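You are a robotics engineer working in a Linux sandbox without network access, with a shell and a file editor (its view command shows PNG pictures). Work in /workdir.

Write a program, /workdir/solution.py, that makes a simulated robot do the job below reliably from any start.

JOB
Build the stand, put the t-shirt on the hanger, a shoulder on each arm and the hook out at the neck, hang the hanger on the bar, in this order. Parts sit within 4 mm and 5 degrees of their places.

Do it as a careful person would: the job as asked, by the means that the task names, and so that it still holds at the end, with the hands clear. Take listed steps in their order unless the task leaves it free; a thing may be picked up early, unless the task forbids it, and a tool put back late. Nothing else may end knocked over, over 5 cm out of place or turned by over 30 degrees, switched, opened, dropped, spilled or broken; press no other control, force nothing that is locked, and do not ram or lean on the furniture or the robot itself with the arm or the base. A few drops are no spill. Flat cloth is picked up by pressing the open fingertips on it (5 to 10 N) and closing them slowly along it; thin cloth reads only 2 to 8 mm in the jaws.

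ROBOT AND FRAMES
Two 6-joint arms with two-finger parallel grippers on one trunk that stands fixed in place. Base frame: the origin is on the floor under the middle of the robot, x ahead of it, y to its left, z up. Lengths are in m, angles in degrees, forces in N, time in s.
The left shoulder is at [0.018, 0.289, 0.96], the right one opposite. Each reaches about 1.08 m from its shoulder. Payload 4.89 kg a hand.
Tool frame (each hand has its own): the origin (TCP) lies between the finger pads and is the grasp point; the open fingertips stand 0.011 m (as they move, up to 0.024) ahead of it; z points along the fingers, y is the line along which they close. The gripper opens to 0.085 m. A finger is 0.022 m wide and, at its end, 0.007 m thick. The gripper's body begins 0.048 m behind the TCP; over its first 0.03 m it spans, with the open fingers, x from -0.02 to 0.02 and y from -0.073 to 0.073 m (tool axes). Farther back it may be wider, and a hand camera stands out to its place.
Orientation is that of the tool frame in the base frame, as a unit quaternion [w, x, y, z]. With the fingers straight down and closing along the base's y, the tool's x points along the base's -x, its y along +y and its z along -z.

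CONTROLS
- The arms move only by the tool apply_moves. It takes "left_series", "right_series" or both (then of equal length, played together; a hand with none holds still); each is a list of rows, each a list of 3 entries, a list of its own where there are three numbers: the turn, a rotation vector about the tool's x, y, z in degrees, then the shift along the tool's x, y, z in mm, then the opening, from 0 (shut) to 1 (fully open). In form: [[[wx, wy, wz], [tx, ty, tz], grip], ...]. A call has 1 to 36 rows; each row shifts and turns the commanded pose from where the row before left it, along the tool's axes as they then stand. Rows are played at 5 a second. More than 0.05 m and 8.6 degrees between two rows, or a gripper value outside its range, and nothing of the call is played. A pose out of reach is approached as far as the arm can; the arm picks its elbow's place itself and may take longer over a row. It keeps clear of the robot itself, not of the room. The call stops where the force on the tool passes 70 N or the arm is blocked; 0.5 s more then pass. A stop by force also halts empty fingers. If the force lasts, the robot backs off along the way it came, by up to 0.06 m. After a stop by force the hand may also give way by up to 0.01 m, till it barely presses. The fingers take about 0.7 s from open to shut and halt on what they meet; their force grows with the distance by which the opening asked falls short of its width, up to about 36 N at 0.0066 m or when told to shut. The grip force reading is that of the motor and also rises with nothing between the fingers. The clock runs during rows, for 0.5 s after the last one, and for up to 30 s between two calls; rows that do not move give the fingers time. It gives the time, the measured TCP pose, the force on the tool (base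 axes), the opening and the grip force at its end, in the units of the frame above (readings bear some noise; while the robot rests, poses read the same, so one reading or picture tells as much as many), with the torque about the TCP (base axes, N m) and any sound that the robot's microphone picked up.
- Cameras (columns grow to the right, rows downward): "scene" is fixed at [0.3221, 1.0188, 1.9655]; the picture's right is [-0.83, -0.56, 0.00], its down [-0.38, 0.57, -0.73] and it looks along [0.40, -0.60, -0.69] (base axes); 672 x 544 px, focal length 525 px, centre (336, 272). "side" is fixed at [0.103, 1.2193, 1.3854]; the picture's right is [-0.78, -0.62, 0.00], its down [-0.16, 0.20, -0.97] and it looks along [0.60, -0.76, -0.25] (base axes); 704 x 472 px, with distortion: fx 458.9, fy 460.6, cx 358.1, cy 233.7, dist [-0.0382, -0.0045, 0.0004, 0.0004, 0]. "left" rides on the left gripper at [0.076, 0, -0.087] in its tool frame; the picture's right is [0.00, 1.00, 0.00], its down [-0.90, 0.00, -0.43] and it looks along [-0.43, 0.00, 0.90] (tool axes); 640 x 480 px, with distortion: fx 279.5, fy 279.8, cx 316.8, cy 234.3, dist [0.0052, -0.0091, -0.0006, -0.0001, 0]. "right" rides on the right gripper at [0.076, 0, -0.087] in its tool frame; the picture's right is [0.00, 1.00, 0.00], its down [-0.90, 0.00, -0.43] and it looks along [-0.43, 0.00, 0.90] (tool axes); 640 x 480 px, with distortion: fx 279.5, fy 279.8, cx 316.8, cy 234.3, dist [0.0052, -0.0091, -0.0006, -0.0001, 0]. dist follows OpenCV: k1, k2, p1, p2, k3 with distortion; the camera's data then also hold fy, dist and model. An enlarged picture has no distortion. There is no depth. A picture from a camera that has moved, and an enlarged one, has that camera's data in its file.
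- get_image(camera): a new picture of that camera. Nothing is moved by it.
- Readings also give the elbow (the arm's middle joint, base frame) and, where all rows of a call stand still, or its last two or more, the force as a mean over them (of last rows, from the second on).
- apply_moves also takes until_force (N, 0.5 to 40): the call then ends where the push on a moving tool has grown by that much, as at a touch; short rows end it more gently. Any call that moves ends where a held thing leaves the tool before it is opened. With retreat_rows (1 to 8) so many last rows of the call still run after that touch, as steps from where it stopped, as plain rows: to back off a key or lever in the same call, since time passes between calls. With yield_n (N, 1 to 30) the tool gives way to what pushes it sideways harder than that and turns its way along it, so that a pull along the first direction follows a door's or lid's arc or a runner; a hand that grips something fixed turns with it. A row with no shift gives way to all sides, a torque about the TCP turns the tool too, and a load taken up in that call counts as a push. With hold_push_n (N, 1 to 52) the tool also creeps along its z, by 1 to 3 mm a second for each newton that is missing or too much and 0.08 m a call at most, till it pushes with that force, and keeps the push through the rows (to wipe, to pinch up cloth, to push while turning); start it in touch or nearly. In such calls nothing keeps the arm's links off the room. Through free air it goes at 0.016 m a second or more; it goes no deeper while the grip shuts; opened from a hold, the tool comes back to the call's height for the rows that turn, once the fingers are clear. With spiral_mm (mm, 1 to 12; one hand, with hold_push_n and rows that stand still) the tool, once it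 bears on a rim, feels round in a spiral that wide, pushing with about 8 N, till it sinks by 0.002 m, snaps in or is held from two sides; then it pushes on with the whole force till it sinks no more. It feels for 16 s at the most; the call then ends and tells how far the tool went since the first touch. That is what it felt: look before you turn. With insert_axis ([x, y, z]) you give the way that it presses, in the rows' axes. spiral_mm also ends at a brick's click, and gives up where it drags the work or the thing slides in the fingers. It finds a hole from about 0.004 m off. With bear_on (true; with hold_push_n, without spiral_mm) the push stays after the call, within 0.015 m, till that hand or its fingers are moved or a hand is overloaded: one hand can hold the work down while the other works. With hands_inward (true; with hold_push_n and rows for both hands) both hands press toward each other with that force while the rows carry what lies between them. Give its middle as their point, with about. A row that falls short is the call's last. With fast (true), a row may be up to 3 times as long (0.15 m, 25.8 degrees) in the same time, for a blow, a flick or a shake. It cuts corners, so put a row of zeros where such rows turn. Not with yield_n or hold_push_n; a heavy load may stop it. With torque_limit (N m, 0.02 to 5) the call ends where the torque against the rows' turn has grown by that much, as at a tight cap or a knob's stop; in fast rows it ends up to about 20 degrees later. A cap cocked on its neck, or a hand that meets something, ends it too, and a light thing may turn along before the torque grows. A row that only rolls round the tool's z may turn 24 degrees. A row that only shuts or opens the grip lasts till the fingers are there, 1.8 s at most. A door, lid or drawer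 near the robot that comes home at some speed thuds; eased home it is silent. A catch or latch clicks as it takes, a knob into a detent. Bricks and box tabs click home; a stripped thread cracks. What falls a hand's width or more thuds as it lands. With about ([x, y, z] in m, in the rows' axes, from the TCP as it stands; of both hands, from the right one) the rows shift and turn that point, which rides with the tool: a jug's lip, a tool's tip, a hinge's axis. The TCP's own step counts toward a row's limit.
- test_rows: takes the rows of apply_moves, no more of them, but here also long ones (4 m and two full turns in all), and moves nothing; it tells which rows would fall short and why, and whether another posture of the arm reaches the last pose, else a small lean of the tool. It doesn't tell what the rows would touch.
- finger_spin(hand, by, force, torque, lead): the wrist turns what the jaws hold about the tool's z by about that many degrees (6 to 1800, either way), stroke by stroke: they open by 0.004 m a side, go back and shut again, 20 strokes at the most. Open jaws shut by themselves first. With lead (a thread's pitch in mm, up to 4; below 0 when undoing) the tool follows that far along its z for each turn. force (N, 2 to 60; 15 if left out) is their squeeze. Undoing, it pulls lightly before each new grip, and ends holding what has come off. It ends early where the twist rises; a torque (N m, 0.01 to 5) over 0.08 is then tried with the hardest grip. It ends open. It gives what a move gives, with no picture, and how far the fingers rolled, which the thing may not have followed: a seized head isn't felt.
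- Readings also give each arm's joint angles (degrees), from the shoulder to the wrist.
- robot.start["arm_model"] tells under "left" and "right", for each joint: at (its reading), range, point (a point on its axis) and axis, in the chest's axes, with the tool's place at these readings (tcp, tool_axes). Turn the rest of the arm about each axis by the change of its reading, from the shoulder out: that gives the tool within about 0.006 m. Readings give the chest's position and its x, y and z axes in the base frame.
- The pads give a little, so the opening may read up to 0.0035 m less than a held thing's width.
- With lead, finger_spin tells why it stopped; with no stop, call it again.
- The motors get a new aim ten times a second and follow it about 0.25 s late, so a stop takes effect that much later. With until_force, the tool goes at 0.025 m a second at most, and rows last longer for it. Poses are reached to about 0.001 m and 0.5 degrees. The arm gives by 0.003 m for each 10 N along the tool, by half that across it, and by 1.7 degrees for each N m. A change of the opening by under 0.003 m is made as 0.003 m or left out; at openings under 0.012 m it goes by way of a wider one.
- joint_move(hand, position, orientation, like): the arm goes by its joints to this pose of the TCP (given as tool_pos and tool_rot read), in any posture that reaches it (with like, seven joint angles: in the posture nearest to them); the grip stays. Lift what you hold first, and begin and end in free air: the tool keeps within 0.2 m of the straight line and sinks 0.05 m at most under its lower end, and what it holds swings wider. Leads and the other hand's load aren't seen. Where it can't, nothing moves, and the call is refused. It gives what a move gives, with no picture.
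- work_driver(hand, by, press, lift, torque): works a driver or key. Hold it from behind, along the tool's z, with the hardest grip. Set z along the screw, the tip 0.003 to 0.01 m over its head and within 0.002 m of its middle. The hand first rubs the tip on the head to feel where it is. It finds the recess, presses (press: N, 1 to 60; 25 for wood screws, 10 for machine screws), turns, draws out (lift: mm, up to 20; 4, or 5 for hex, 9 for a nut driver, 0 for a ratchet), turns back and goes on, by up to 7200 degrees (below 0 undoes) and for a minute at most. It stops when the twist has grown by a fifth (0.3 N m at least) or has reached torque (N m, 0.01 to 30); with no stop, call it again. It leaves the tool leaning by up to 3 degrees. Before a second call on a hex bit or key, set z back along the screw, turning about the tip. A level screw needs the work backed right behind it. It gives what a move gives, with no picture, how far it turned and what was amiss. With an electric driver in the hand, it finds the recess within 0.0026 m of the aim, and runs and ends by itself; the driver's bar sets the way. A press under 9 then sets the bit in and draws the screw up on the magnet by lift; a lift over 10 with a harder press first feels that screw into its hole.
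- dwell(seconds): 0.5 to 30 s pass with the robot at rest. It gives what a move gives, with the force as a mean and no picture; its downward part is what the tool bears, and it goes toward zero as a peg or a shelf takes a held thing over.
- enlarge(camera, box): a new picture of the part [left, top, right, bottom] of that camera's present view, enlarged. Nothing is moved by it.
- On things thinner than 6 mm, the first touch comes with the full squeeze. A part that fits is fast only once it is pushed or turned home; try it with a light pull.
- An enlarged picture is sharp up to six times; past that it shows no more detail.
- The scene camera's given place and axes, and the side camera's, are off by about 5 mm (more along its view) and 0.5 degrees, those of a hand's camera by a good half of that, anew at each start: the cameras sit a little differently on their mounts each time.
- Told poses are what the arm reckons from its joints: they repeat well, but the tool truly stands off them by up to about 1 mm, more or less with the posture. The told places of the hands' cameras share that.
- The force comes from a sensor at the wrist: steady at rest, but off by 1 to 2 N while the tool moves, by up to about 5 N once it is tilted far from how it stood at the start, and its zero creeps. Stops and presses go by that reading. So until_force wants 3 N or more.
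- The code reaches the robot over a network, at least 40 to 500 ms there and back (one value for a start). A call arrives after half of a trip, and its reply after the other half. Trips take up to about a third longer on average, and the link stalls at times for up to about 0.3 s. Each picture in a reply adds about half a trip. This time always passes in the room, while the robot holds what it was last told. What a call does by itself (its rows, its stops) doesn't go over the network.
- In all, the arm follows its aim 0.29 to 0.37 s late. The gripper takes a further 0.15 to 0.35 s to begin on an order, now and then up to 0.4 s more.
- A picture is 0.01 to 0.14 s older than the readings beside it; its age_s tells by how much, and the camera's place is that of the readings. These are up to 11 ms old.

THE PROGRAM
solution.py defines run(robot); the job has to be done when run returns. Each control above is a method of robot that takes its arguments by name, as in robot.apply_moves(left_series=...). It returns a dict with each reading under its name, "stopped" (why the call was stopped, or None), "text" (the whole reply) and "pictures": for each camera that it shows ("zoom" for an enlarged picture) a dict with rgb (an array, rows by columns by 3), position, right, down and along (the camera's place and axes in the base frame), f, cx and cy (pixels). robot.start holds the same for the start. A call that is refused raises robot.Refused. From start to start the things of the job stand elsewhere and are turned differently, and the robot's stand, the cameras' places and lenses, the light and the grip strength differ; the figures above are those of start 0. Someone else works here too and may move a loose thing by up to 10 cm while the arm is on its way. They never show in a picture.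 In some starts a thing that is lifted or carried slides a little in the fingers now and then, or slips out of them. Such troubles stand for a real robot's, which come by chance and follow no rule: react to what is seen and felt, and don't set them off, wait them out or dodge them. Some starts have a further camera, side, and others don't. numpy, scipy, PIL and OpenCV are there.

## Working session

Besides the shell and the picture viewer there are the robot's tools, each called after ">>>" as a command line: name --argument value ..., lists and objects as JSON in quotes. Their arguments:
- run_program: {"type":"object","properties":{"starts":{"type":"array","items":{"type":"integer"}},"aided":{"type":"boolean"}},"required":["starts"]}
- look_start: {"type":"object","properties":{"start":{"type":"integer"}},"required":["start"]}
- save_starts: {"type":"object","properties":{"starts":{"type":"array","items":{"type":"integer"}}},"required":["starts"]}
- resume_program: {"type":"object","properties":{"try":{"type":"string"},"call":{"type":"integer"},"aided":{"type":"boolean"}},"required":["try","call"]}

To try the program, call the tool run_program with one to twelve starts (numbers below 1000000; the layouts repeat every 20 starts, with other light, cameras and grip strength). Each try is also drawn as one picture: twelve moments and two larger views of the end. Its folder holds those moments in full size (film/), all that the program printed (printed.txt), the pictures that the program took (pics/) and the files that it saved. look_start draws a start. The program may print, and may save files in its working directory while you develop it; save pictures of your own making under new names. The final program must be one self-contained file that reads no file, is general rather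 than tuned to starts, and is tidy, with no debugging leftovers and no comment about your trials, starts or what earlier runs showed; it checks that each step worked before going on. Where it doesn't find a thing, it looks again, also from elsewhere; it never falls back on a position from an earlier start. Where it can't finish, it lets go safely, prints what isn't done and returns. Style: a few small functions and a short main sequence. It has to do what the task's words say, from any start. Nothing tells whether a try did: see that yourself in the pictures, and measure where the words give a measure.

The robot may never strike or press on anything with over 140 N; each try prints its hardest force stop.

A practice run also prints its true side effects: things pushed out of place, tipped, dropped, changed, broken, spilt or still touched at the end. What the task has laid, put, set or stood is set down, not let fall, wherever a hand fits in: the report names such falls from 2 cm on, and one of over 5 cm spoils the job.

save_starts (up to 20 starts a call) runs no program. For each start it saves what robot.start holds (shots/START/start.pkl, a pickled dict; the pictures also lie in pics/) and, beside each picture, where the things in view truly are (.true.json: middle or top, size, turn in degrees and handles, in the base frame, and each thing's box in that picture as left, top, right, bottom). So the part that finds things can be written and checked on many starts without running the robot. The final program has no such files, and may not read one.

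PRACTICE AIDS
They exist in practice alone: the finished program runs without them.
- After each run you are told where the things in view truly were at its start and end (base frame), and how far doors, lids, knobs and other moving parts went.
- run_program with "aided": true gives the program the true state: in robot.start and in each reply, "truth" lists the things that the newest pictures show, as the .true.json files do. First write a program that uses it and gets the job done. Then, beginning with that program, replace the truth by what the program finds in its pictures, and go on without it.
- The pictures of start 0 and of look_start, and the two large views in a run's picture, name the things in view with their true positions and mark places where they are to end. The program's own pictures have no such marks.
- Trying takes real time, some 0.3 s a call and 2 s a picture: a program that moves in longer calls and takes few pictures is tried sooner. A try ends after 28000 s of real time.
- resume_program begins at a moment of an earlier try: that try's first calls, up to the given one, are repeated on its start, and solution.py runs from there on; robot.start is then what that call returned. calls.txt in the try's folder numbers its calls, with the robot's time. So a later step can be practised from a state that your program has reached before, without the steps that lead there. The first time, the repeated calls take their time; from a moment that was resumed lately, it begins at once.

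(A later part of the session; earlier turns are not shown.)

```bash
cd /workdir && cat src/i_stand.py; cat exp/dev.py exp/as2.py exp/sh18.py; cat dev/lib.py
```

```text
# ---------------------------------------------------------------- building the stand

class Joint:
    """Where a part goes on a post: the heights of the mouth that it enters and of its seat, and the mouth's shape."""

    def __init__(self, kind, mouth, seat, shape):
        self.kind, self.mouth, self.seat, self.shape = kind, mouth, seat, shape


TUBE_END = [rod(-0.04, 0, 0.008)]
JOINTS = [Joint('tube', SOCKET_TOP, 0.732, [rod(0, 0.0001, 0.00845), rod(-0.03, 0, 0.0143)]),
          Joint('joiner', 1.067, 1.032, TUBE_END),
          Joint('tube', 1.108, 1.073, [rod(0, 0.0001, 0.00845), rod(-0.04, 0, 0.0125)]),
          Joint('hook', 1.408, 1.108, TUBE_END),
          Joint('head', 1.408, 1.372, TUBE_END)]
BAR_JOINT = Joint('bar', 1.444, 1.415, [rod(-0.029, 0, 0.004), rod(-0.05, -0.029, 0.0125)])
KNOB_JOINT = Joint('knob', 1.444, 1.431, [rod(-0.013, 0, 0.004), rod(-0.029, -0.013, 0.0135), rod(-0.013, -0.029, 0.0135)])
HOVER, BAR_HEIGHT = 0.035, 1.423
GIVE = 0.0005  # how far a level hand gives for each N
BAR_GIVE = 0.008  # how far the bar's far eye gives in the grip for each N m
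PECKS = [0 * X] + [0.002 * heading(a) for a in (0, 180, 60, 240, 120, 300)]


def on_post(rig, hand, height):
    return np.r_[rig.sockets[hand][:2], height]


def seatings(rig, hand, joint, G):
    """(ease, pose at the mouth) of the ways in which a hand can seat a part that it holds by grip G."""
    room = Room(rig, hand, gap=0.045, load=NOTHING, beside=NOTHING, without=[hand, 'bar'])
    mouth = on_post(rig, hand, joint.mouth)
    if joint.kind in ROUND:
        yaws = [outward(hand, mouth) - SIDE[hand] * yaw for yaw in (0, -12, 12, -25, 25, -40, 40)]
    else:
        yaws = [yaw_of(rig.sockets[hand] - rig.sockets[OTHER[hand]])]
    for yaw in yaws:
        P = frame(mouth - (0.2 * heading(yaw) if joint is BAR_JOINT else 0), turn(Z, yaw))
        if (ease := room.ease(shifted(P @ G, 0.025 * Z), shifted(P @ G, (joint.seat - joint.mouth) * Z))) > 0:
            yield ease, P


def easiest(ways):
    """The first of (ease, ...) tuples with room to spare, else the easiest; (0,) if there is none."""
    return choose(iter_chain(ways, [(0.0,)]), lambda way: way[0] + 1e-9, '')


def passing(rig, giver, joint, G):
    taker = OTHER[giver]
    wanted = (G2 for G2 in side_grips(joint.kind, taker) if easiest(seatings(rig, taker, joint, G2))[0] > 0.3)
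    return easiest(meetings(rig, giver, joint.kind, G, wanted))


def plans(rig, joint, server):
    """(ease, hand, part, part pose, grip) of the ways to get a part into the server's hand."""
    for hand in (server, OTHER[server]):
        onward = {}
        for part in sorted((p for p in rig.loose if p.kind == joint.kind), key=lambda p: -p.middle[1] * (1 if p.kind == 'tube' else SIDE[hand])):
            for ease, P, G in pickups(rig, part, hand):
                key = G.round(3).tobytes()
                if key not in onward:
                    onward[key] = (easiest(seatings(rig, hand, joint, G)) if hand == server else passing(rig, hand, joint, G))[0]
                yield min(ease, onward[key] + 0.01 * ease), hand, part, P, G


def fetch(rig, joint, server):
    """Picks up a part for the joint, after a fresh look at it; returns the hand that has it."""
    seen, last = [], []
    for attempt in range(9):
        ease, *plan = easiest(plans(rig, joint, server))
        unseen = [part for part in rig.loose if part.kind == joint.kind and part not in seen]
        if not ease and not unseen:
            survey(rig, attempt)
            continue
        hand, part = plan[:2] if ease else (HANDS[int(unseen[0].middle[1] < 0)], unseen[0])
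        park(rig, OTHER[hand])
        if ease and part in last and np.linalg.norm(part.middle - looked) < 0.025:
            pick(rig, *plan)
            return hand
        looked, last = part.middle, inspect(rig, hand, part)
        seen += last
    raise Failed(f'no {joint.kind} is to be had')


def bring(rig, joint, server):
    """Gets a part into the server's hand, held so that it can be seated; returns its pose at the mouth."""
    for _ in range(5):
        hand = next((h for h in HANDS if holds(rig, h)), None) or fetch(rig, joint, server)
        G = np.linalg.inv(rig.held[hand].pose)
        ease, *poses = easiest(seatings(rig, hand, joint, G))
        if hand == server and ease:
            return poses[0]
        ease, *poses = passing(rig, hand, joint, G) if hand != server else (0,)
        if ease:
            hand_over(rig, hand, *poses)
        else:
            set_down(rig, hand)
    raise Failed(f'the {server} hand gets no good hold of the {joint.kind}')


def views_of(rig, hand, point, count):
    """Pictures of a point from different sides: by this hand's camera if it shows the point, and by the other hand's."""
    other, own = OTHER[hand], camera_at(rig, hand, rig.pose(hand))
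    pics = [zoom_on(rig, hand, point, 0.15)] if in_view(own, point - 0.025 * Z) and in_view(own, point + 0.025 * Z) else []

    def likeness(way):
        return max([0.62] + [tool(point, *way)[:3, 2] @ unit(point - pic['position']) for pic in pics])

    while len(pics) < count:
        ways = sorted(product(np.array([60, 70, 50, 40, 30, 20, 10]) * SIDE[hand] + rig.random.uniform(-5, 5), (65, 80, 102, 52)), key=likeness)
        views = [(distance, *way, SIDE[other] * roll, off)
                 for way in ways if likeness(way) < 0.9 for distance, roll, off in product((0.3, 0.4), (0, 45, 90), (25, 12))]
        pics.append(look_at(rig, other, point, 0.17, views))
    return pics


def compare(rig, hand, post, joint, end, views=2):
    """The poses of a post's mouth and of the held part's end above it. Both come from the same pictures, whose errors cancel."""
    mouth, lean = on_post(rig, post, joint.mouth), 0.015 + 0.045 * (joint.mouth - SOCKET_TOP)
    pics = views_of(rig, hand, (mouth + end[:3, 3]) / 2, views)
    return (locate(pics, frame(mouth), joint.shape, [lean, lean, 0.004], f'top of the {post} post')[:3, 3],
            locate(pics, end, ENDS[joint.kind], [0.03 if joint is BAR_JOINT else 0.014, 0.014, 0.012], joint.kind))


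def forward(T):
    return heading(yaw_of(T[:3, 2]))


@contextmanager
def hovering(rig, hand, P):
    """Brings the held part from the front to just above the pose P, and draws the hand back afterwards."""
    T = shifted(P, HOVER * Z) @ np.linalg.inv(rig.held[hand].pose)
    park(rig, OTHER[hand])
    travel(rig, hand, shifted(T, -0.07 * forward(T)))
    try:
        if not holds(rig, hand) or rig.go(hand, T, step=0.02):
            raise Failed('the part slipped')
        yield
    finally:
        rig.go(hand, shifted(rig.pose(hand), -0.07 * forward(T)), step=0.025)


def feel_in(place, depth=0.01, force=4):
    """Pecks round a mouth till the part goes in. `place` moves it by an offset from there and returns its height."""
    for spot in PECKS:
        place(spot + 0.004 * Z, step=0.01)
        if place(spot - depth * Z, step=0.0012, options=dict(until_force=force)) < -0.62 * depth:
            return spot
        place(spot + 0.004 * Z, step=0.01)
    place(HOVER * Z, step=0.01)
    raise Failed('the part does not go in')


def placer(rig, hand, P):
    G = np.linalg.inv(rig.held[hand].pose)

    def place(offset, **how):
        rig.go(hand, shifted(P, offset) @ G, **how)
        return (rig.pose(hand) @ np.linalg.inv(G))[2, 3] - P[2, 3]

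    return place


def slide_home(rig, hand, place, way):
    """Lowers a part along `way` till it bears on its seat, and opens the jaws."""
    for force in (6, 14):
        place(way + 0.006 * Z, step=0.004, options=dict(until_force=force))
        above = place(way - 0.012 * Z, step=0.0012, options=dict(until_force=force)) - way[2]
        if above < 0.005 or not holds(rig, hand):
            break
    if holds(rig, hand) and not -0.01 < above < 0.02:
        place(HOVER * Z, step=0.01)
        raise Failed(f'the {rig.held[hand].kind} finds no seat')
    let_go(rig, hand)


def press_from_above(rig, hand, top):
    """Presses on a knob with the side of the shut fingers, harder each time; tells whether it snapped home."""
    T = tool(top + 0.011 * Z, yaw_of(rig.pose(hand)[:3, 2]), 90)
    rig.go(hand, shifted(T, 0.015 * Z - 0.07 * T[:3, 2]), rest=2, grips={hand: 0})
    rig.go(hand, shifted(T, 0.015 * Z))
    for force in (40, 55):
        down = shifted(T, -(0.005 + force * GIVE) * Z)
        rig.go(hand, [down] * 4 + [shifted(T, 0.015 * Z)], step=0.003)
        if done := 'snap' in rig.now['text']:
            break
    rig.go(hand, [shifted(T, 0.02 * Z), shifted(T, 0.02 * Z - 0.07 * T[:3, 2])], step=0.02)
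    return done


def enter(rig, hand, joint, P):
    """Lines the hovering part up with its mouth and starts it there; returns its pose at the mouth."""
    for _ in range(3):
        mouth, end = compare(rig, hand, hand, joint, held_pose(rig, hand))
        rig.held[hand] = Part(joint.kind, np.linalg.inv(rig.pose(hand)) @ end)
        P = frame(mouth, P[:3, :3])
        placer(rig, hand, P)(HOVER * Z, step=0.02)
        if np.linalg.norm((mouth - end[:3, 3])[:2]) < 0.007:
            park(rig, OTHER[hand])
            return shifted(P, feel_in(placer(rig, hand, P), 0.006 if joint is KNOB_JOINT else 0.01, 9 if joint.mouth == SOCKET_TOP else 4))
    raise Failed(f'the {joint.kind} does not line up')


def mount(rig, hand, joint):
    """Puts one part on a post."""
    P = bring(rig, joint, hand)
    with hovering(rig, hand, P):
        P = enter(rig, hand, joint, P)
        if joint.mouth == SOCKET_TOP:
            rig.sockets[hand] = np.r_[P[:2, 3], SOCKET_TOP]
        way = on_post(rig, hand, P[2, 3] + joint.seat - joint.mouth) - P[:3, 3]
        slide_home(rig, hand, placer(rig, hand, P), way)
        if joint.kind == 'hook':
            rig.fixed[hand, 'hook'] = Part('hook', shifted(P, way)).balls()
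    raise_post(rig, hand, max(rig.fixed[hand][-1, 2], joint.seat + max(b[2] for _, b, _ in SOLIDS[joint.kind])))


def mount_knob(rig, hand):
    P = bring(rig, KNOB_JOINT, hand)
    with hovering(rig, hand, P):
        upright = (P - enter(rig, hand, KNOB_JOINT, P))[:3, 3] * [1, 1, 0]
        if np.linalg.norm(upright) > 0.004:
            rig.go(hand, shifted(rig.pose(hand), upright), step=0.003, options=dict(until_force=5))
        rig.go(hand, shifted(rig.pose(hand), -0.04 * Z), step=0.0012, options=dict(until_force=30))
        done = 'snap' in rig.now['text']
        let_go(rig, hand, 0.015 * Z)
    if not done and not press_from_above(rig, hand, P[:3, 3] + 0.018 * Z):
        print(f'the {hand} knob did not click')
    raise_post(rig, hand, KNOB_JOINT.seat + 0.031)


def bar_between(left, right, up=Z):
    """The pose of the bar whose eyes are in line with two points, with the left eye's foot on the first."""
    along = unit(left - right)
    across = unit(np.cross(up, along))
    return frame(left - 0.2 * along, np.column_stack([along, across, np.cross(along, across)]))


def measure_bar(rig):
    """Finds where along it the left hand holds the bar, and how its eyes are rolled."""
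    travel(rig, 'left', frame(MEETING_PLACE + 0.15 * Z, turn(Z, 90)) @ np.linalg.inv(rig.held['left'].pose))
    eye = held_pose(rig, 'left') @ frame(0.2 * X)
    pic = zoom_on(rig, 'left', placed(eye, 0.008 * Z), 0.11)
    for play in (0.025, 0.002):
        _, eye = edge_fit(pic, eye, ENDS['bar'], np.diag([play, 0.005, 0.002]) @ eye[:3, :3].T, [14 * eye[:3, 0]])
    rig.held['left'] = Part('bar', np.linalg.inv(rig.pose('left')) @ eye @ frame(-0.2 * X))


def far_eye_placer(rig, near, far):
    """As `placer`, for the bar's right eye over the pin `far`, while its left eye rides on the other pin at `near`."""
    G, free = np.linalg.inv(rig.held['left'].pose), rig.torque('left')

    def place(offset, **how):
        left, right = near + min(offset[2] + 0.01, 0) * Z, far + offset
        rig.go('left', bar_between(right + 0.4 * unit(left - right), right) @ G, swing=0.3, **how)
        borne = (free - rig.torque('left')) @ unit(np.cross(left - right, Z))
        return placed(rig.pose('left') @ np.linalg.inv(G), -0.2 * X)[2] - far[2] + max(borne, 0) * BAR_GIVE

    return place


def mount_bar(rig):
    """Puts the bar's left eye on its pin, then the right one, and lowers the bar."""
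    P = bring(rig, BAR_JOINT, 'left')
    measure_bar(rig)
    with hovering(rig, 'left', P @ frame(0.004 * Z, turn(Y, 1.2))):
        bar = held_pose(rig, 'left')
        near, left = compare(rig, 'left', 'left', BAR_JOINT, bar @ frame(0.2 * X), 1)
        far, right = compare(rig, 'left', 'right', BAR_JOINT, bar @ frame(-0.2 * X))
        bar = bar_between(left[:3, 3], right[:3, 3], bar[:3, 2] + right[:3, 2])
        far += placed(bar, -0.2 * X) - right[:3, 3]
        rig.held['left'] = Part('bar', np.linalg.inv(rig.pose('left')) @ bar)
        place = placer(rig, 'left', bar_between(near, far + 0.016 * Z))
        place(HOVER * Z, step=0.02, swing=1.5)
        near = near + feel_in(place) - 0.01 * Z
        try:
            lower = far_eye_placer(rig, near, far)
            slide_home(rig, 'left', lower, feel_in(lower, 0.007) + (BAR_JOINT.seat - BAR_JOINT.mouth) * Z)
        except Failed:
            place(HOVER * Z, step=0.01, swing=1.5)
            raise
    rig.fixed['bar'] = chain(*(on_post(rig, h, BAR_HEIGHT) for h in HANDS), 0.02)


def aim_hook(rig, hand):
    """Looks at a side hook from above and turns it on its post till it points straight outward."""
    P = frame(on_post(rig, hand, JOINTS[3].seat + 0.001), turn(Z, yaw_of(rig.sockets[hand] - rig.sockets[OTHER[hand]])))
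    spot, room = placed(P, 0.025 * X), Room(rig, hand, gap=0.04, without=[hand, (hand, 'hook')])
    views = [(distance, yaw * SIDE[hand], lean, 0, 20) for lean in (35, 45, 55) for distance in (0.26, 0.34) for yaw in (-15, -30, 0, 15)]
    for _ in range(4):
        pic = look_at(rig, hand, spot, 0.15, views)
        score, seen = edge_fit(pic, P @ frame(0 * X, turn(Y, 6)), SOLIDS['hook'] + ENDS['hook'][:1], [0.016 * X, 0.01 * Y], [25 * Z])
        off = wrap(yaw_of(seen[:3, 0]) - yaw_of(P[:3, 0]))
        if score < 0.4 or abs(off) < 2:
            break
        right = frame(seen[:3, 3], P[:3, :3])
        askew = right @ frame(0 * Z, turn(Z, off))
        G = shifted(choose(side_grips('hook', hand), lambda G: room.ease(askew @ G, right @ G), 'the hook is out of reach'), -0.002 * Z)
        travel(rig, hand, askew @ G @ frame(-0.07 * Z), 0.5)
        rig.go(hand, askew @ G, step=0.02)
        rig.jaws(hand, 0, 1)
        rig.go(hand, right @ G, swing=2)
        rig.jaws(hand, 0.5, 1)
        rig.go(hand, right @ G @ frame(-0.07 * Z), step=0.02)
    park(rig, hand)


def persist(rig, step, *args):
    """Tries a step up to five times; after a failure it looks over the table anew, unless the part is still in hand."""
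    def once(rig, attempt):
        in_hand = [hand for hand in HANDS if holds(rig, hand)]
        if attempt and (not in_hand or attempt == 2):
            survey(rig, attempt)
        step(rig, *args)

    retry(rig, once, 5)


def build_stand(rig):
    for hand in HANDS:
        calibrate(rig, hand)
    retry(rig, survey, 3)
    for joint, hand in product(JOINTS, HANDS):
        persist(rig, mount, hand, joint)
    persist(rig, mount_bar)
    for step, hand in product((mount_knob, aim_hook), HANDS):
        persist(rig, step, hand)


import time, json
np.set_printoptions(precision=4, suppress=True, linewidth=200)
def truth(rig,name): return [t for t in rig.now.get('truth',[]) if t['name']==name]
def note(rig,m):
    with open('log.txt','a') as f: f.write(f"[{time.strftime('%H:%M:%S')} t={rig.now['clock']}] {m}\n")
def keep(rig,name,pic):
    cv2.imwrite(name+'.png',np.ascontiguousarray(pic['rgb'][...,::-1]))
    d={k:(np.asarray(v).tolist() if not isinstance(v,str) else v) for k,v in pic.items() if k not in ('rgb','clear')}
    d['tools']=[rig.pose(h).tolist() for h in HANDS]; d['truth']=rig.now.get('truth'); d['gaps']=[rig.gap(h) for h in HANDS]; d['held']=rig.held['left'] and rig.held['left'].pose.tolist()
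    json.dump(d,open(name+'.json','w'))
def layout(rig):
    b=[t for t in rig.robot.start['truth'] if t['name']=='rail base'][0]['centre']
    L=[(.857,.092),(.846,-.191),(.882,-.073),(.856,.036),(.903,.053),(.908,-.017),(.947,-.068),(.906,-.087),(.899,-.039),(.915,-.058),(.913,-.038),(.901,-.022),(.888,.003),(.927,-.067),(.897,.083),(.926,-.033),(.915,.01),(.91,-.022),(.916,-.052),(.939,-.061)]
    return int(np.argmin(np.linalg.norm(np.array(L)-b[:2],axis=1)))
EDGE=[.464,.468,.568,.528,.52,.524,.568,.552,.528,.572,.508,.528,.536,.56,.524,.524,.512,.524,.512,.57]
def looking(target, distance, yaw, lean, roll=0, up=0):
    """tool pose whose camera has the target `up` degrees above its axis"""
    T=tool([0,0,0],yaw,lean,roll); a=np.radians(25.5+up)
    T[:3,3]=np.array(target)-T[:3,:3]@(LENS+distance*np.array([-np.sin(a),0,np.cos(a)]))
    return T
NAMES={'joiner':'tube joiner','hook':'side hook','head':'post head','knob':'end knob','tube':'steel tube','bar':'top bar','hanger':'hanger'}
MID={'joiner':[0,0,.038],'hook':[.025,0,.0115],'head':[0,0,.036],'knob':[0,0,.016],'tube':[0,0,.1675],'bar':[0,0,.008],'hanger':[0,0,-.024]}
import pickle
COUNT=[0]; RIG=[]; FITS=[]
def mm(v,d=0): return ','.join(f'{x:.{d}f}' for x in np.ravel(v)*1000)
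def nearest(rig,kind,T):
    c=placed(T,MID[kind]); ts=truth(rig,NAMES[kind])
    if not ts: return 'unseen'
    t=min(ts,key=lambda t:np.linalg.norm(c-t['centre'])); return f"[{mm(c-t['centre'])}] y{t['yaw']:.0f} t{t['tilt']}"
_ef=edge_fit
def edge_fit(pic,T,solids,shifts,turns=(),trust=0.01):
    pics=[pic]; s,R=_ef(pic,T,solids,shifts,turns,trust); rig=RIG[0]; COUNT[0]+=1
    if 'DRY' not in globals(): pickle.dump(dict(pics=[{**{k:v for k,v in p.items() if k not in('rgb','clear')},'png':cv2.imencode('.jpg',p['rgb'],[1,96])[1]} for p in pics],T=T,solids=solids,shifts=shifts,turns=turns,R=R,score=s,truth=rig.now.get('truth'),
            tools=[rig.pose(h) for h in HANDS],held={h:p and (p.kind,p.pose) for h,p in rig.held.items()}),open(f'fit{COUNT[0]:03d}.pkl','wb'))
    FITS.append((f'#{COUNT[0]}:' if not FITS else '')+f'{s*100:.0f}')
    if len(solids)==4 and len(turns): note(rig,f"  hook yaw {yaw_of(R[:3,0]):.1f} want {yaw_of(T[:3,0]):.1f} {nearest(rig,'hook',R)}")
    return s,R
_note=note
def note(rig,m): _note(rig,m+' '+' '.join(FITS)); FITS.clear()
_cp=compare
def compare(rig,hand,post,joint,end,views=2):
    m,e=_cp(rig,hand,post,joint,end,views); note(rig,f'  mouth [{mm(m-on_post(rig,post,joint.mouth),1)}] end [{mm((e-end)[:3,3],1)}] {angle_between(e,end):.1f}deg'); return m,e
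_in=inspect
def inspect(rig,hand,part):
    r=_in(rig,hand,part)
    if not any(np.linalg.norm(p.middle-part.middle)<0.025 for p in r):
        note(rig,f'  not at its place: {part.kind} {nearest(rig,part.kind,part.pose)} found {len(r)}'); keep(rig,f"miss{rig.now['clock']:.0f}",zoom_on(rig,hand,part.middle,0.9 if part.kind in LONG else 0.18))
    return r
_pk=pick
def pick(rig,hand,part,P,G):
    m=f'pick {hand} {part.kind} {part.score:.2f} err {nearest(rig,part.kind,part.pose)}'
    try: _pk(rig,hand,part,P,G)
    finally: note(rig,m+f' gap {rig.gap(hand)}')
_fi=feel_in
def feel_in(place,depth=0.01,force=4):
    rig=RIG[0]; hs=[]; t0=rig.torque('left')
    def pl(o,**how):
        h=place(o,**how)
        if 'options' in how: hs.append(h)
        return h
    try: return _fi(pl,depth,force)
    finally: note(rig,f"  pecks {mm(hs,1)}"+(f" dT {rig.torque('left')-t0}" if depth==0.007 else ''))
_lg=let_go
def let_go(rig,hand,away=None):
    if rig.held[hand] and (away is None or rig.held[hand].kind=='knob'): FITS.append(f"home z {held_pose(rig,hand)[2,3]:.4f} F {rig.force(hand)}")
    _lg(rig,hand,away)
_mo=mount
def mount(rig,hand,joint):
    _mo(rig,hand,joint)
    if 'truth' in rig.now: rig.picture('scene')
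    note(rig,f'== {hand} {joint.kind} '+nearest(rig,joint.kind,frame(on_post(rig,hand,joint.seat),turn(Z,90*SIDE[hand]))))
_ca=calibrate
def calibrate(rig,hand): _ca(rig,hand); note(rig,f"cal {mm(rig.mounts[hand],1)}")
_tr=travel
def travel(rig,hand,goal,opening=None,rest=0):
    try: _tr(rig,hand,goal,opening,rest)
    except Failed:
        note(rig,f"travel {hand} to {goal[:3,3]} {joints_for(hand,goal)} at {rig.joints(hand)}: {rig.now.get('text','')[:300]!r}"); raise
def print(*a): note(RIG[0],'!! '+' '.join(map(str,a)))
_Rig=Rig
class Rig(_Rig):
    def __init__(s,robot): _Rig.__init__(s,robot); RIG[:]=[s]
    def call(s,name,**a):
        r=_Rig.call(s,name,**a)
        if r.get('stopped') and 'until_force' not in a or 'heard' in r.get('text',''): note(s,f"   stop {str(r.get('stopped'))[:110]} {[l for l in r['text'].splitlines() if 'heard' in l]}")
        return r
def assembly_test(rig):
    try: build_stand(rig)
    except Failed as e: print('GAVE UP',e)
    for h in HANDS: park(rig,h)
    rig.picture('scene'); note(rig,'end '+' '.join(f"{t['name'].split()[-1]}[{mm(t['centre'])}]y{t['yaw']:.0f}t{t['tilt']}" for t in rig.now.get('truth',[]) if t['centre'][2]>1.1 or t['name']=='rail base'))
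def run(robot): assembly_test(Rig(robot))
import os,glob
T0=time.time(); CAP=60*60; TAG=['']
class Late(Exception): pass
def shirt(rig): return (truth(rig,'t-shirt') or [None])[0]
def tell(rig,m):
    s=shirt(rig); h=truth(rig,'hanger'); extra=''; T=rig.pose('right'); hand='left' if rig.held['left'] else 'right'
    if rig.held[hand]:
        H=held_pose(rig,hand); R=H[:3,:3]
        extra=f" tcp [{mm((T[:3,3]-H[:3,3])@R)}] FL {rig.force('left')@R} TL {rig.torque('left')@R}"
        if h: extra+=f" hanger [{mm((h[0]['centre']-placed(H,MID['hanger']))@R)}] tilt {h[0]['tilt']} dyaw {wrap(h[0]['yaw']-yaw_of(-R[:,0])):.0f}"
        if s: extra+=f" neckH [{mm((s['neck']-H[:3,3])@R)}] sl {[mm((c-H[:3,3])@R) for c in np.array(s['own_corners'][2:])]}"
    elif s: extra=f" sl {[mm(c-T[:3,3]) for c in np.array(s['own_corners'])]}"
    with np.printoptions(precision=2): note(rig,f"{TAG[0]}{m} gaps {rig.gap('left')} {rig.gap('right')} F {rig.force('right')} neckR [{s and mm((s['neck']-T[:3,3])@T[:3,:3])}]{extra}")
def moment(rig,name):
    if name in 'cdegil': keep(rig,TAG[0]+name+'_right',rig.picture('right'))
    if name[0] in 'yt': keep(rig,TAG[0]+name+'_left',rig.picture('left'))
    if name[0] in 'kmqys': keep(rig,TAG[0]+name+'_scene',zoom_on(rig,'side' if 'side' in rig.robot.start['pictures'] else 'scene',rig.pose('right')[:3,3]+[0.03,0.05,-0.15],0.8))
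    tell(rig,name)
    if name=='i' and tension(rig)<7 or name=='d' and not 0.0011<rig.gap('right')<=0.0022: TAG[0]+='r'
    if time.time()-T0>CAP: raise Late
_si=sleeve_in
def sleeve_in(pics,near):
    rig=RIG[0]; s=shirt(rig)
    for k,q in enumerate(pics): keep(rig,f'heap{k}',q)
    p=np.array((s or [t for t in rig.robot.start['truth'] if t['name']=='t-shirt'][0])['corners'][0])
    try: tip=_si(pics,near)
    except Exception as e: note(rig,f'sleeve {e!r}'); return p
    note(rig,f'sleeve err [{mm(tip-p)}]')
    return tip
_li=lip_in; SEEN=[]
def lip_in(pic,spots):
    rig=RIG[0]; keep(rig,f"neck{rig.now['clock']:.0f}",pic)
    if 'DRY' in globals(): return 0*spots[:,0]
    s=_li(pic,spots); N=np.array(shirt(rig)['neck'])-NECK_LEVEL; SEEN.append(s); FITS.append(f'({yaw_of(N):.0f},{np.linalg.norm(N[:2])*1000:.0f},{N[2]*1000:.0f})'); return s
_fn=find_neck
def find_neck(rig):
    SEEN.clear(); m=_fn(rig)
    if 'DRY' in globals(): return None if PAR.pop('relay',0) else NECK_LEVEL+0.055*heading(PAR.pop('az',-90))
    N=np.array(shirt(rig)['neck']); az=yaw_of(N-NECK_LEVEL); R=turn(Z,az+122)
    note(rig,f"neck err "+('none' if m is None else f"[{mm((m-N)@R)}]")+f" {np.array(SEEN)[:,np.sum(SEEN,0).argmax()].round(2)}")
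    if m is not None and (abs((m-N)@R)>[0.01,0.006,0.012]).any(): FITS.append('TRUE NECK'); return N
    return m
_mh=measure_hook
def measure_hook(rig):
    a=rig.held['right'].pose; _mh(rig); D=np.linalg.inv(a)@rig.held['right'].pose
    FITS.append(f"measured [{mm(D[:3,3],1)}] {np.degrees(Rotation.from_matrix(D[:3,:3]).as_rotvec())[1]:.1f}")
_no=neck_offset
def neck_offset(pic,H):
    rig=RIG[0]
    if 'DRY' in globals(): return rig.random.choice([0.07,0.07,0])
    keep(rig,f"z{rig.now['clock']:.0f}",dict(pic,H=H)); true=(shirt(rig)['neck']-H[:3,3])@H[:3,0]
    try: r=_no(pic,H)
    except Exception as e: r=0.75*true; FITS.append(repr(e))
    note(rig,f'off {r:.3f} true {true:.3f} edge {sleeve_edge(pic,H):.3f}'); return r
_se=sleeve_edge
def sleeve_edge(pic,H): return RIG[0].random.choice([-0.12,-0.2]) if 'DRY' in globals() else _se(pic,H)
_sq=square_grip
def square_grip(rig): FITS.append(f"lean {np.degrees(np.arcsin(rig.held['left'].pose[2,2])):.0f}"); _sq(rig)
def virtual_stand(rig):
    for h in HANDS: raise_post(rig,h,1.462); rig.fixed[h,'hook']=chain(on_post(rig,h,1.12),on_post(rig,h,1.12)+0.06*SIDE[h]*Y,0.012)
    rig.fixed['bar'] = chain(*(on_post(rig, h, BAR_HEIGHT) for h in HANDS), 0.02)
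def clear_table(rig,edge):
    ts=rig.robot.start['truth']; ys=[t['centre'][1] for t in ts if t['name']=='t-shirt'][0]
    for h in HANDS: park(rig,h)
    for h in HANDS:
        for t in ts:
            c=np.array(t['centre'])
            if t['name'] in ('tube joiner','side hook','post head','end knob') and -0.3<c[1]<ys-0.14 and h==HANDS[int(c[1]<0)]:
                T=tool([c[0],c[1],0.87],wrap(t['yaw'],180) if t['name']=='side hook' else 0)
                rig.go(h,T,grips={h:0.6},step=0.048,swing=8.5); rig.go(h,shifted(T,(max(c[2],0.747)-0.87)*Z),step=0.02); rig.jaws(h,0,1)
                rig.go(h,[T,tool([edge-0.09,c[1],0.87],0)],step=0.048,swing=8.5); rig.jaws(h,0.55,1)
        rig.go(h,tool([0.5,0.5*SIDE[h],1.12],0,20),step=0.048)
VARIANTS={1:{},0:dict(dip=0,pitch=0),4:dict(dip=70),6:dict(dip=45),8:dict(pitch=0),9:dict(pitch=32),13:dict(last=0.053),15:dict(dip=0,pitch=0,tug=0.035),17:dict(dip=70,last=0.07),7:{},14:dict(last=0.053,dip=70),19:dict(dip=45,pitch=32)}
def true_hanger(rig):
    t=(truth(rig,'hanger') or [t for t in rig.robot.start['truth'] if t['name']=='hanger'])[0]
    H=frame(np.r_[t['centre'][:2],HANGER_HEIGHT]+0.024*heading(t['yaw']+90),turn(Z,t['yaw']+180)@turn(X,90))
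    seen=[p for p in rig.loose if p.kind=='hanger']
    if not seen or np.linalg.norm((seen[0].pose-H)[:3,3])>0.015 or angle_between(seen[0].pose,H)>5:
        note(rig,f"hanger seen {[(p.score,(p.pose-H)[:3,3],angle_between(p.pose,H)) for p in seen]}"); rig.loose=[p for p in rig.loose if p.kind!='hanger']+[Part('hanger',H)]
def shirt_test(rig,n):
    PAR.update(VARIANTS.get(n,{})); note(rig,str(VARIANTS.get(n)))
    for h in HANDS: calibrate(rig,h)
    clear_table(rig,EDGE[n]); survey(rig); virtual_stand(rig); rig.loose=[p for p in rig.loose if p.kind=='hanger']
    true_hanger(rig)
    dress(rig); pass_hanger(rig); centre_shirt(rig)
    if 'DRY' in globals(): hang_up(rig,measure_rail(rig))
def run(robot):
    rig=Rig(robot)
    n=layout(rig)
    try: assembly_test(rig) if n not in VARIANTS and 'DRY' not in globals() else shirt_test(rig,n)
    except (Failed,Late) as e: print('GAVE UP',repr(e))
import glob
for f in sorted(glob.glob('/workdir/src/[a-y]_*.py')): exec(compile(open(f).read(),f,'exec'))
import json, pickle, os, sys, time
np.set_printoptions(precision=4,suppress=True,linewidth=180)
def loadpic(path):
    p=json.load(open(path[:-4]+'.json')); p={k:(np.array(v) if isinstance(v,list) else v) for k,v in p.items()}
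    p['rgb']=cv2.imread(path)[...,::-1].copy(); return p
def wr(name,im,gamma=1):
    im=np.asarray(im)
    if im.dtype==bool: im=im*255
    if gamma!=1: im=255*(im/255.)**gamma
    im=np.clip(im,0,255).astype(np.uint8)
    cv2.imwrite(name,im[...,::-1] if im.ndim==3 else im)
def ortho(pic,centre,size,z,px=0.0005,yaw=0):
    """top view: image up = +x (rotated by yaw), image left = +y"""
    nx,ny=int(size[0]/px),int(size[1]/px)
    i,j=np.mgrid[:nx,:ny]
    P=np.array([centre[0],centre[1],z])+((nx/2-i)*px)[...,None]*heading(yaw)+((ny/2-j)*px)[...,None]*heading(yaw+90)
    uv=project(pic,P).astype(np.float32)
    return cv2.remap(pic['rgb'],uv[...,0],uv[...,1],cv2.INTER_CUBIC)
def loadrun(path,hand=None):
    p=json.load(open(path[:-4]+'.json')); tr=p.pop('truth'); p={k:(np.array(v) if isinstance(v,list) else v) for k,v in p.items()}
    p['rgb']=cv2.imread(path)[...,::-1].copy(); p['truth']=tr
    k=int(np.argmin([np.linalg.norm(placed(T,LENS)-p['position']) for T in p['tools']])); p['tool']=p['tools'][k]; p['hand']=HANDS[k]
    p['clear']=clear_of(p,carried(p['tool'],np.vstack([HAND_BALLS[[2,5,6,7]],finger_balls(p.get('gaps',[0.085]*2)[k])]))); return p
def tr(p,name): return [t for t in p['truth'] if t['name']==name]
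NAMES={'joiner':'tube joiner','hook':'side hook','head':'post head','knob':'end knob','tube':'steel tube','bar':'top bar'}
def alltruth(pics):
    return list({(t['name'],tuple(t['centre'])):t for p in pics for t in p['truth']}.values())
def overlay(p,T,solids,col=(0,255,0),im=None):
    im=(255*(p['rgb']/255.)**0.7).astype(np.uint8).copy() if im is None else im
    for u in project(p,outline(p['position'],T,solids)[0]): cv2.circle(im,tuple(np.round(u).astype(int)),1,col,-1)
    return im
def sheet(ims,cols,w,name='/tmp/m1.png'):
    ims=[cv2.resize(i,(w,w*3//4),interpolation=cv2.INTER_AREA) for i in ims]; ims+=[ims[0]*0]*(-len(ims)%cols)
    wr(name,np.vstack([np.hstack(ims[k:k+cols]) for k in range(0,len(ims),cols)]))
def loadraw(path,gap=0.085):
    """a picture from a run's pics/ folder"""
    p=loadpic(path); y=p['right']; z=unit(0.903*p['along']-0.43*p['down']); R=np.column_stack([np.cross(y,z),y,z]); p['tool']=frame(p['position']-R@LENS,R)
    p['clear']=clear_of(p,carried(p['tool'],np.vstack([HAND_BALLS[[2,5,6,7]],finger_balls(gap)]))); return p
```

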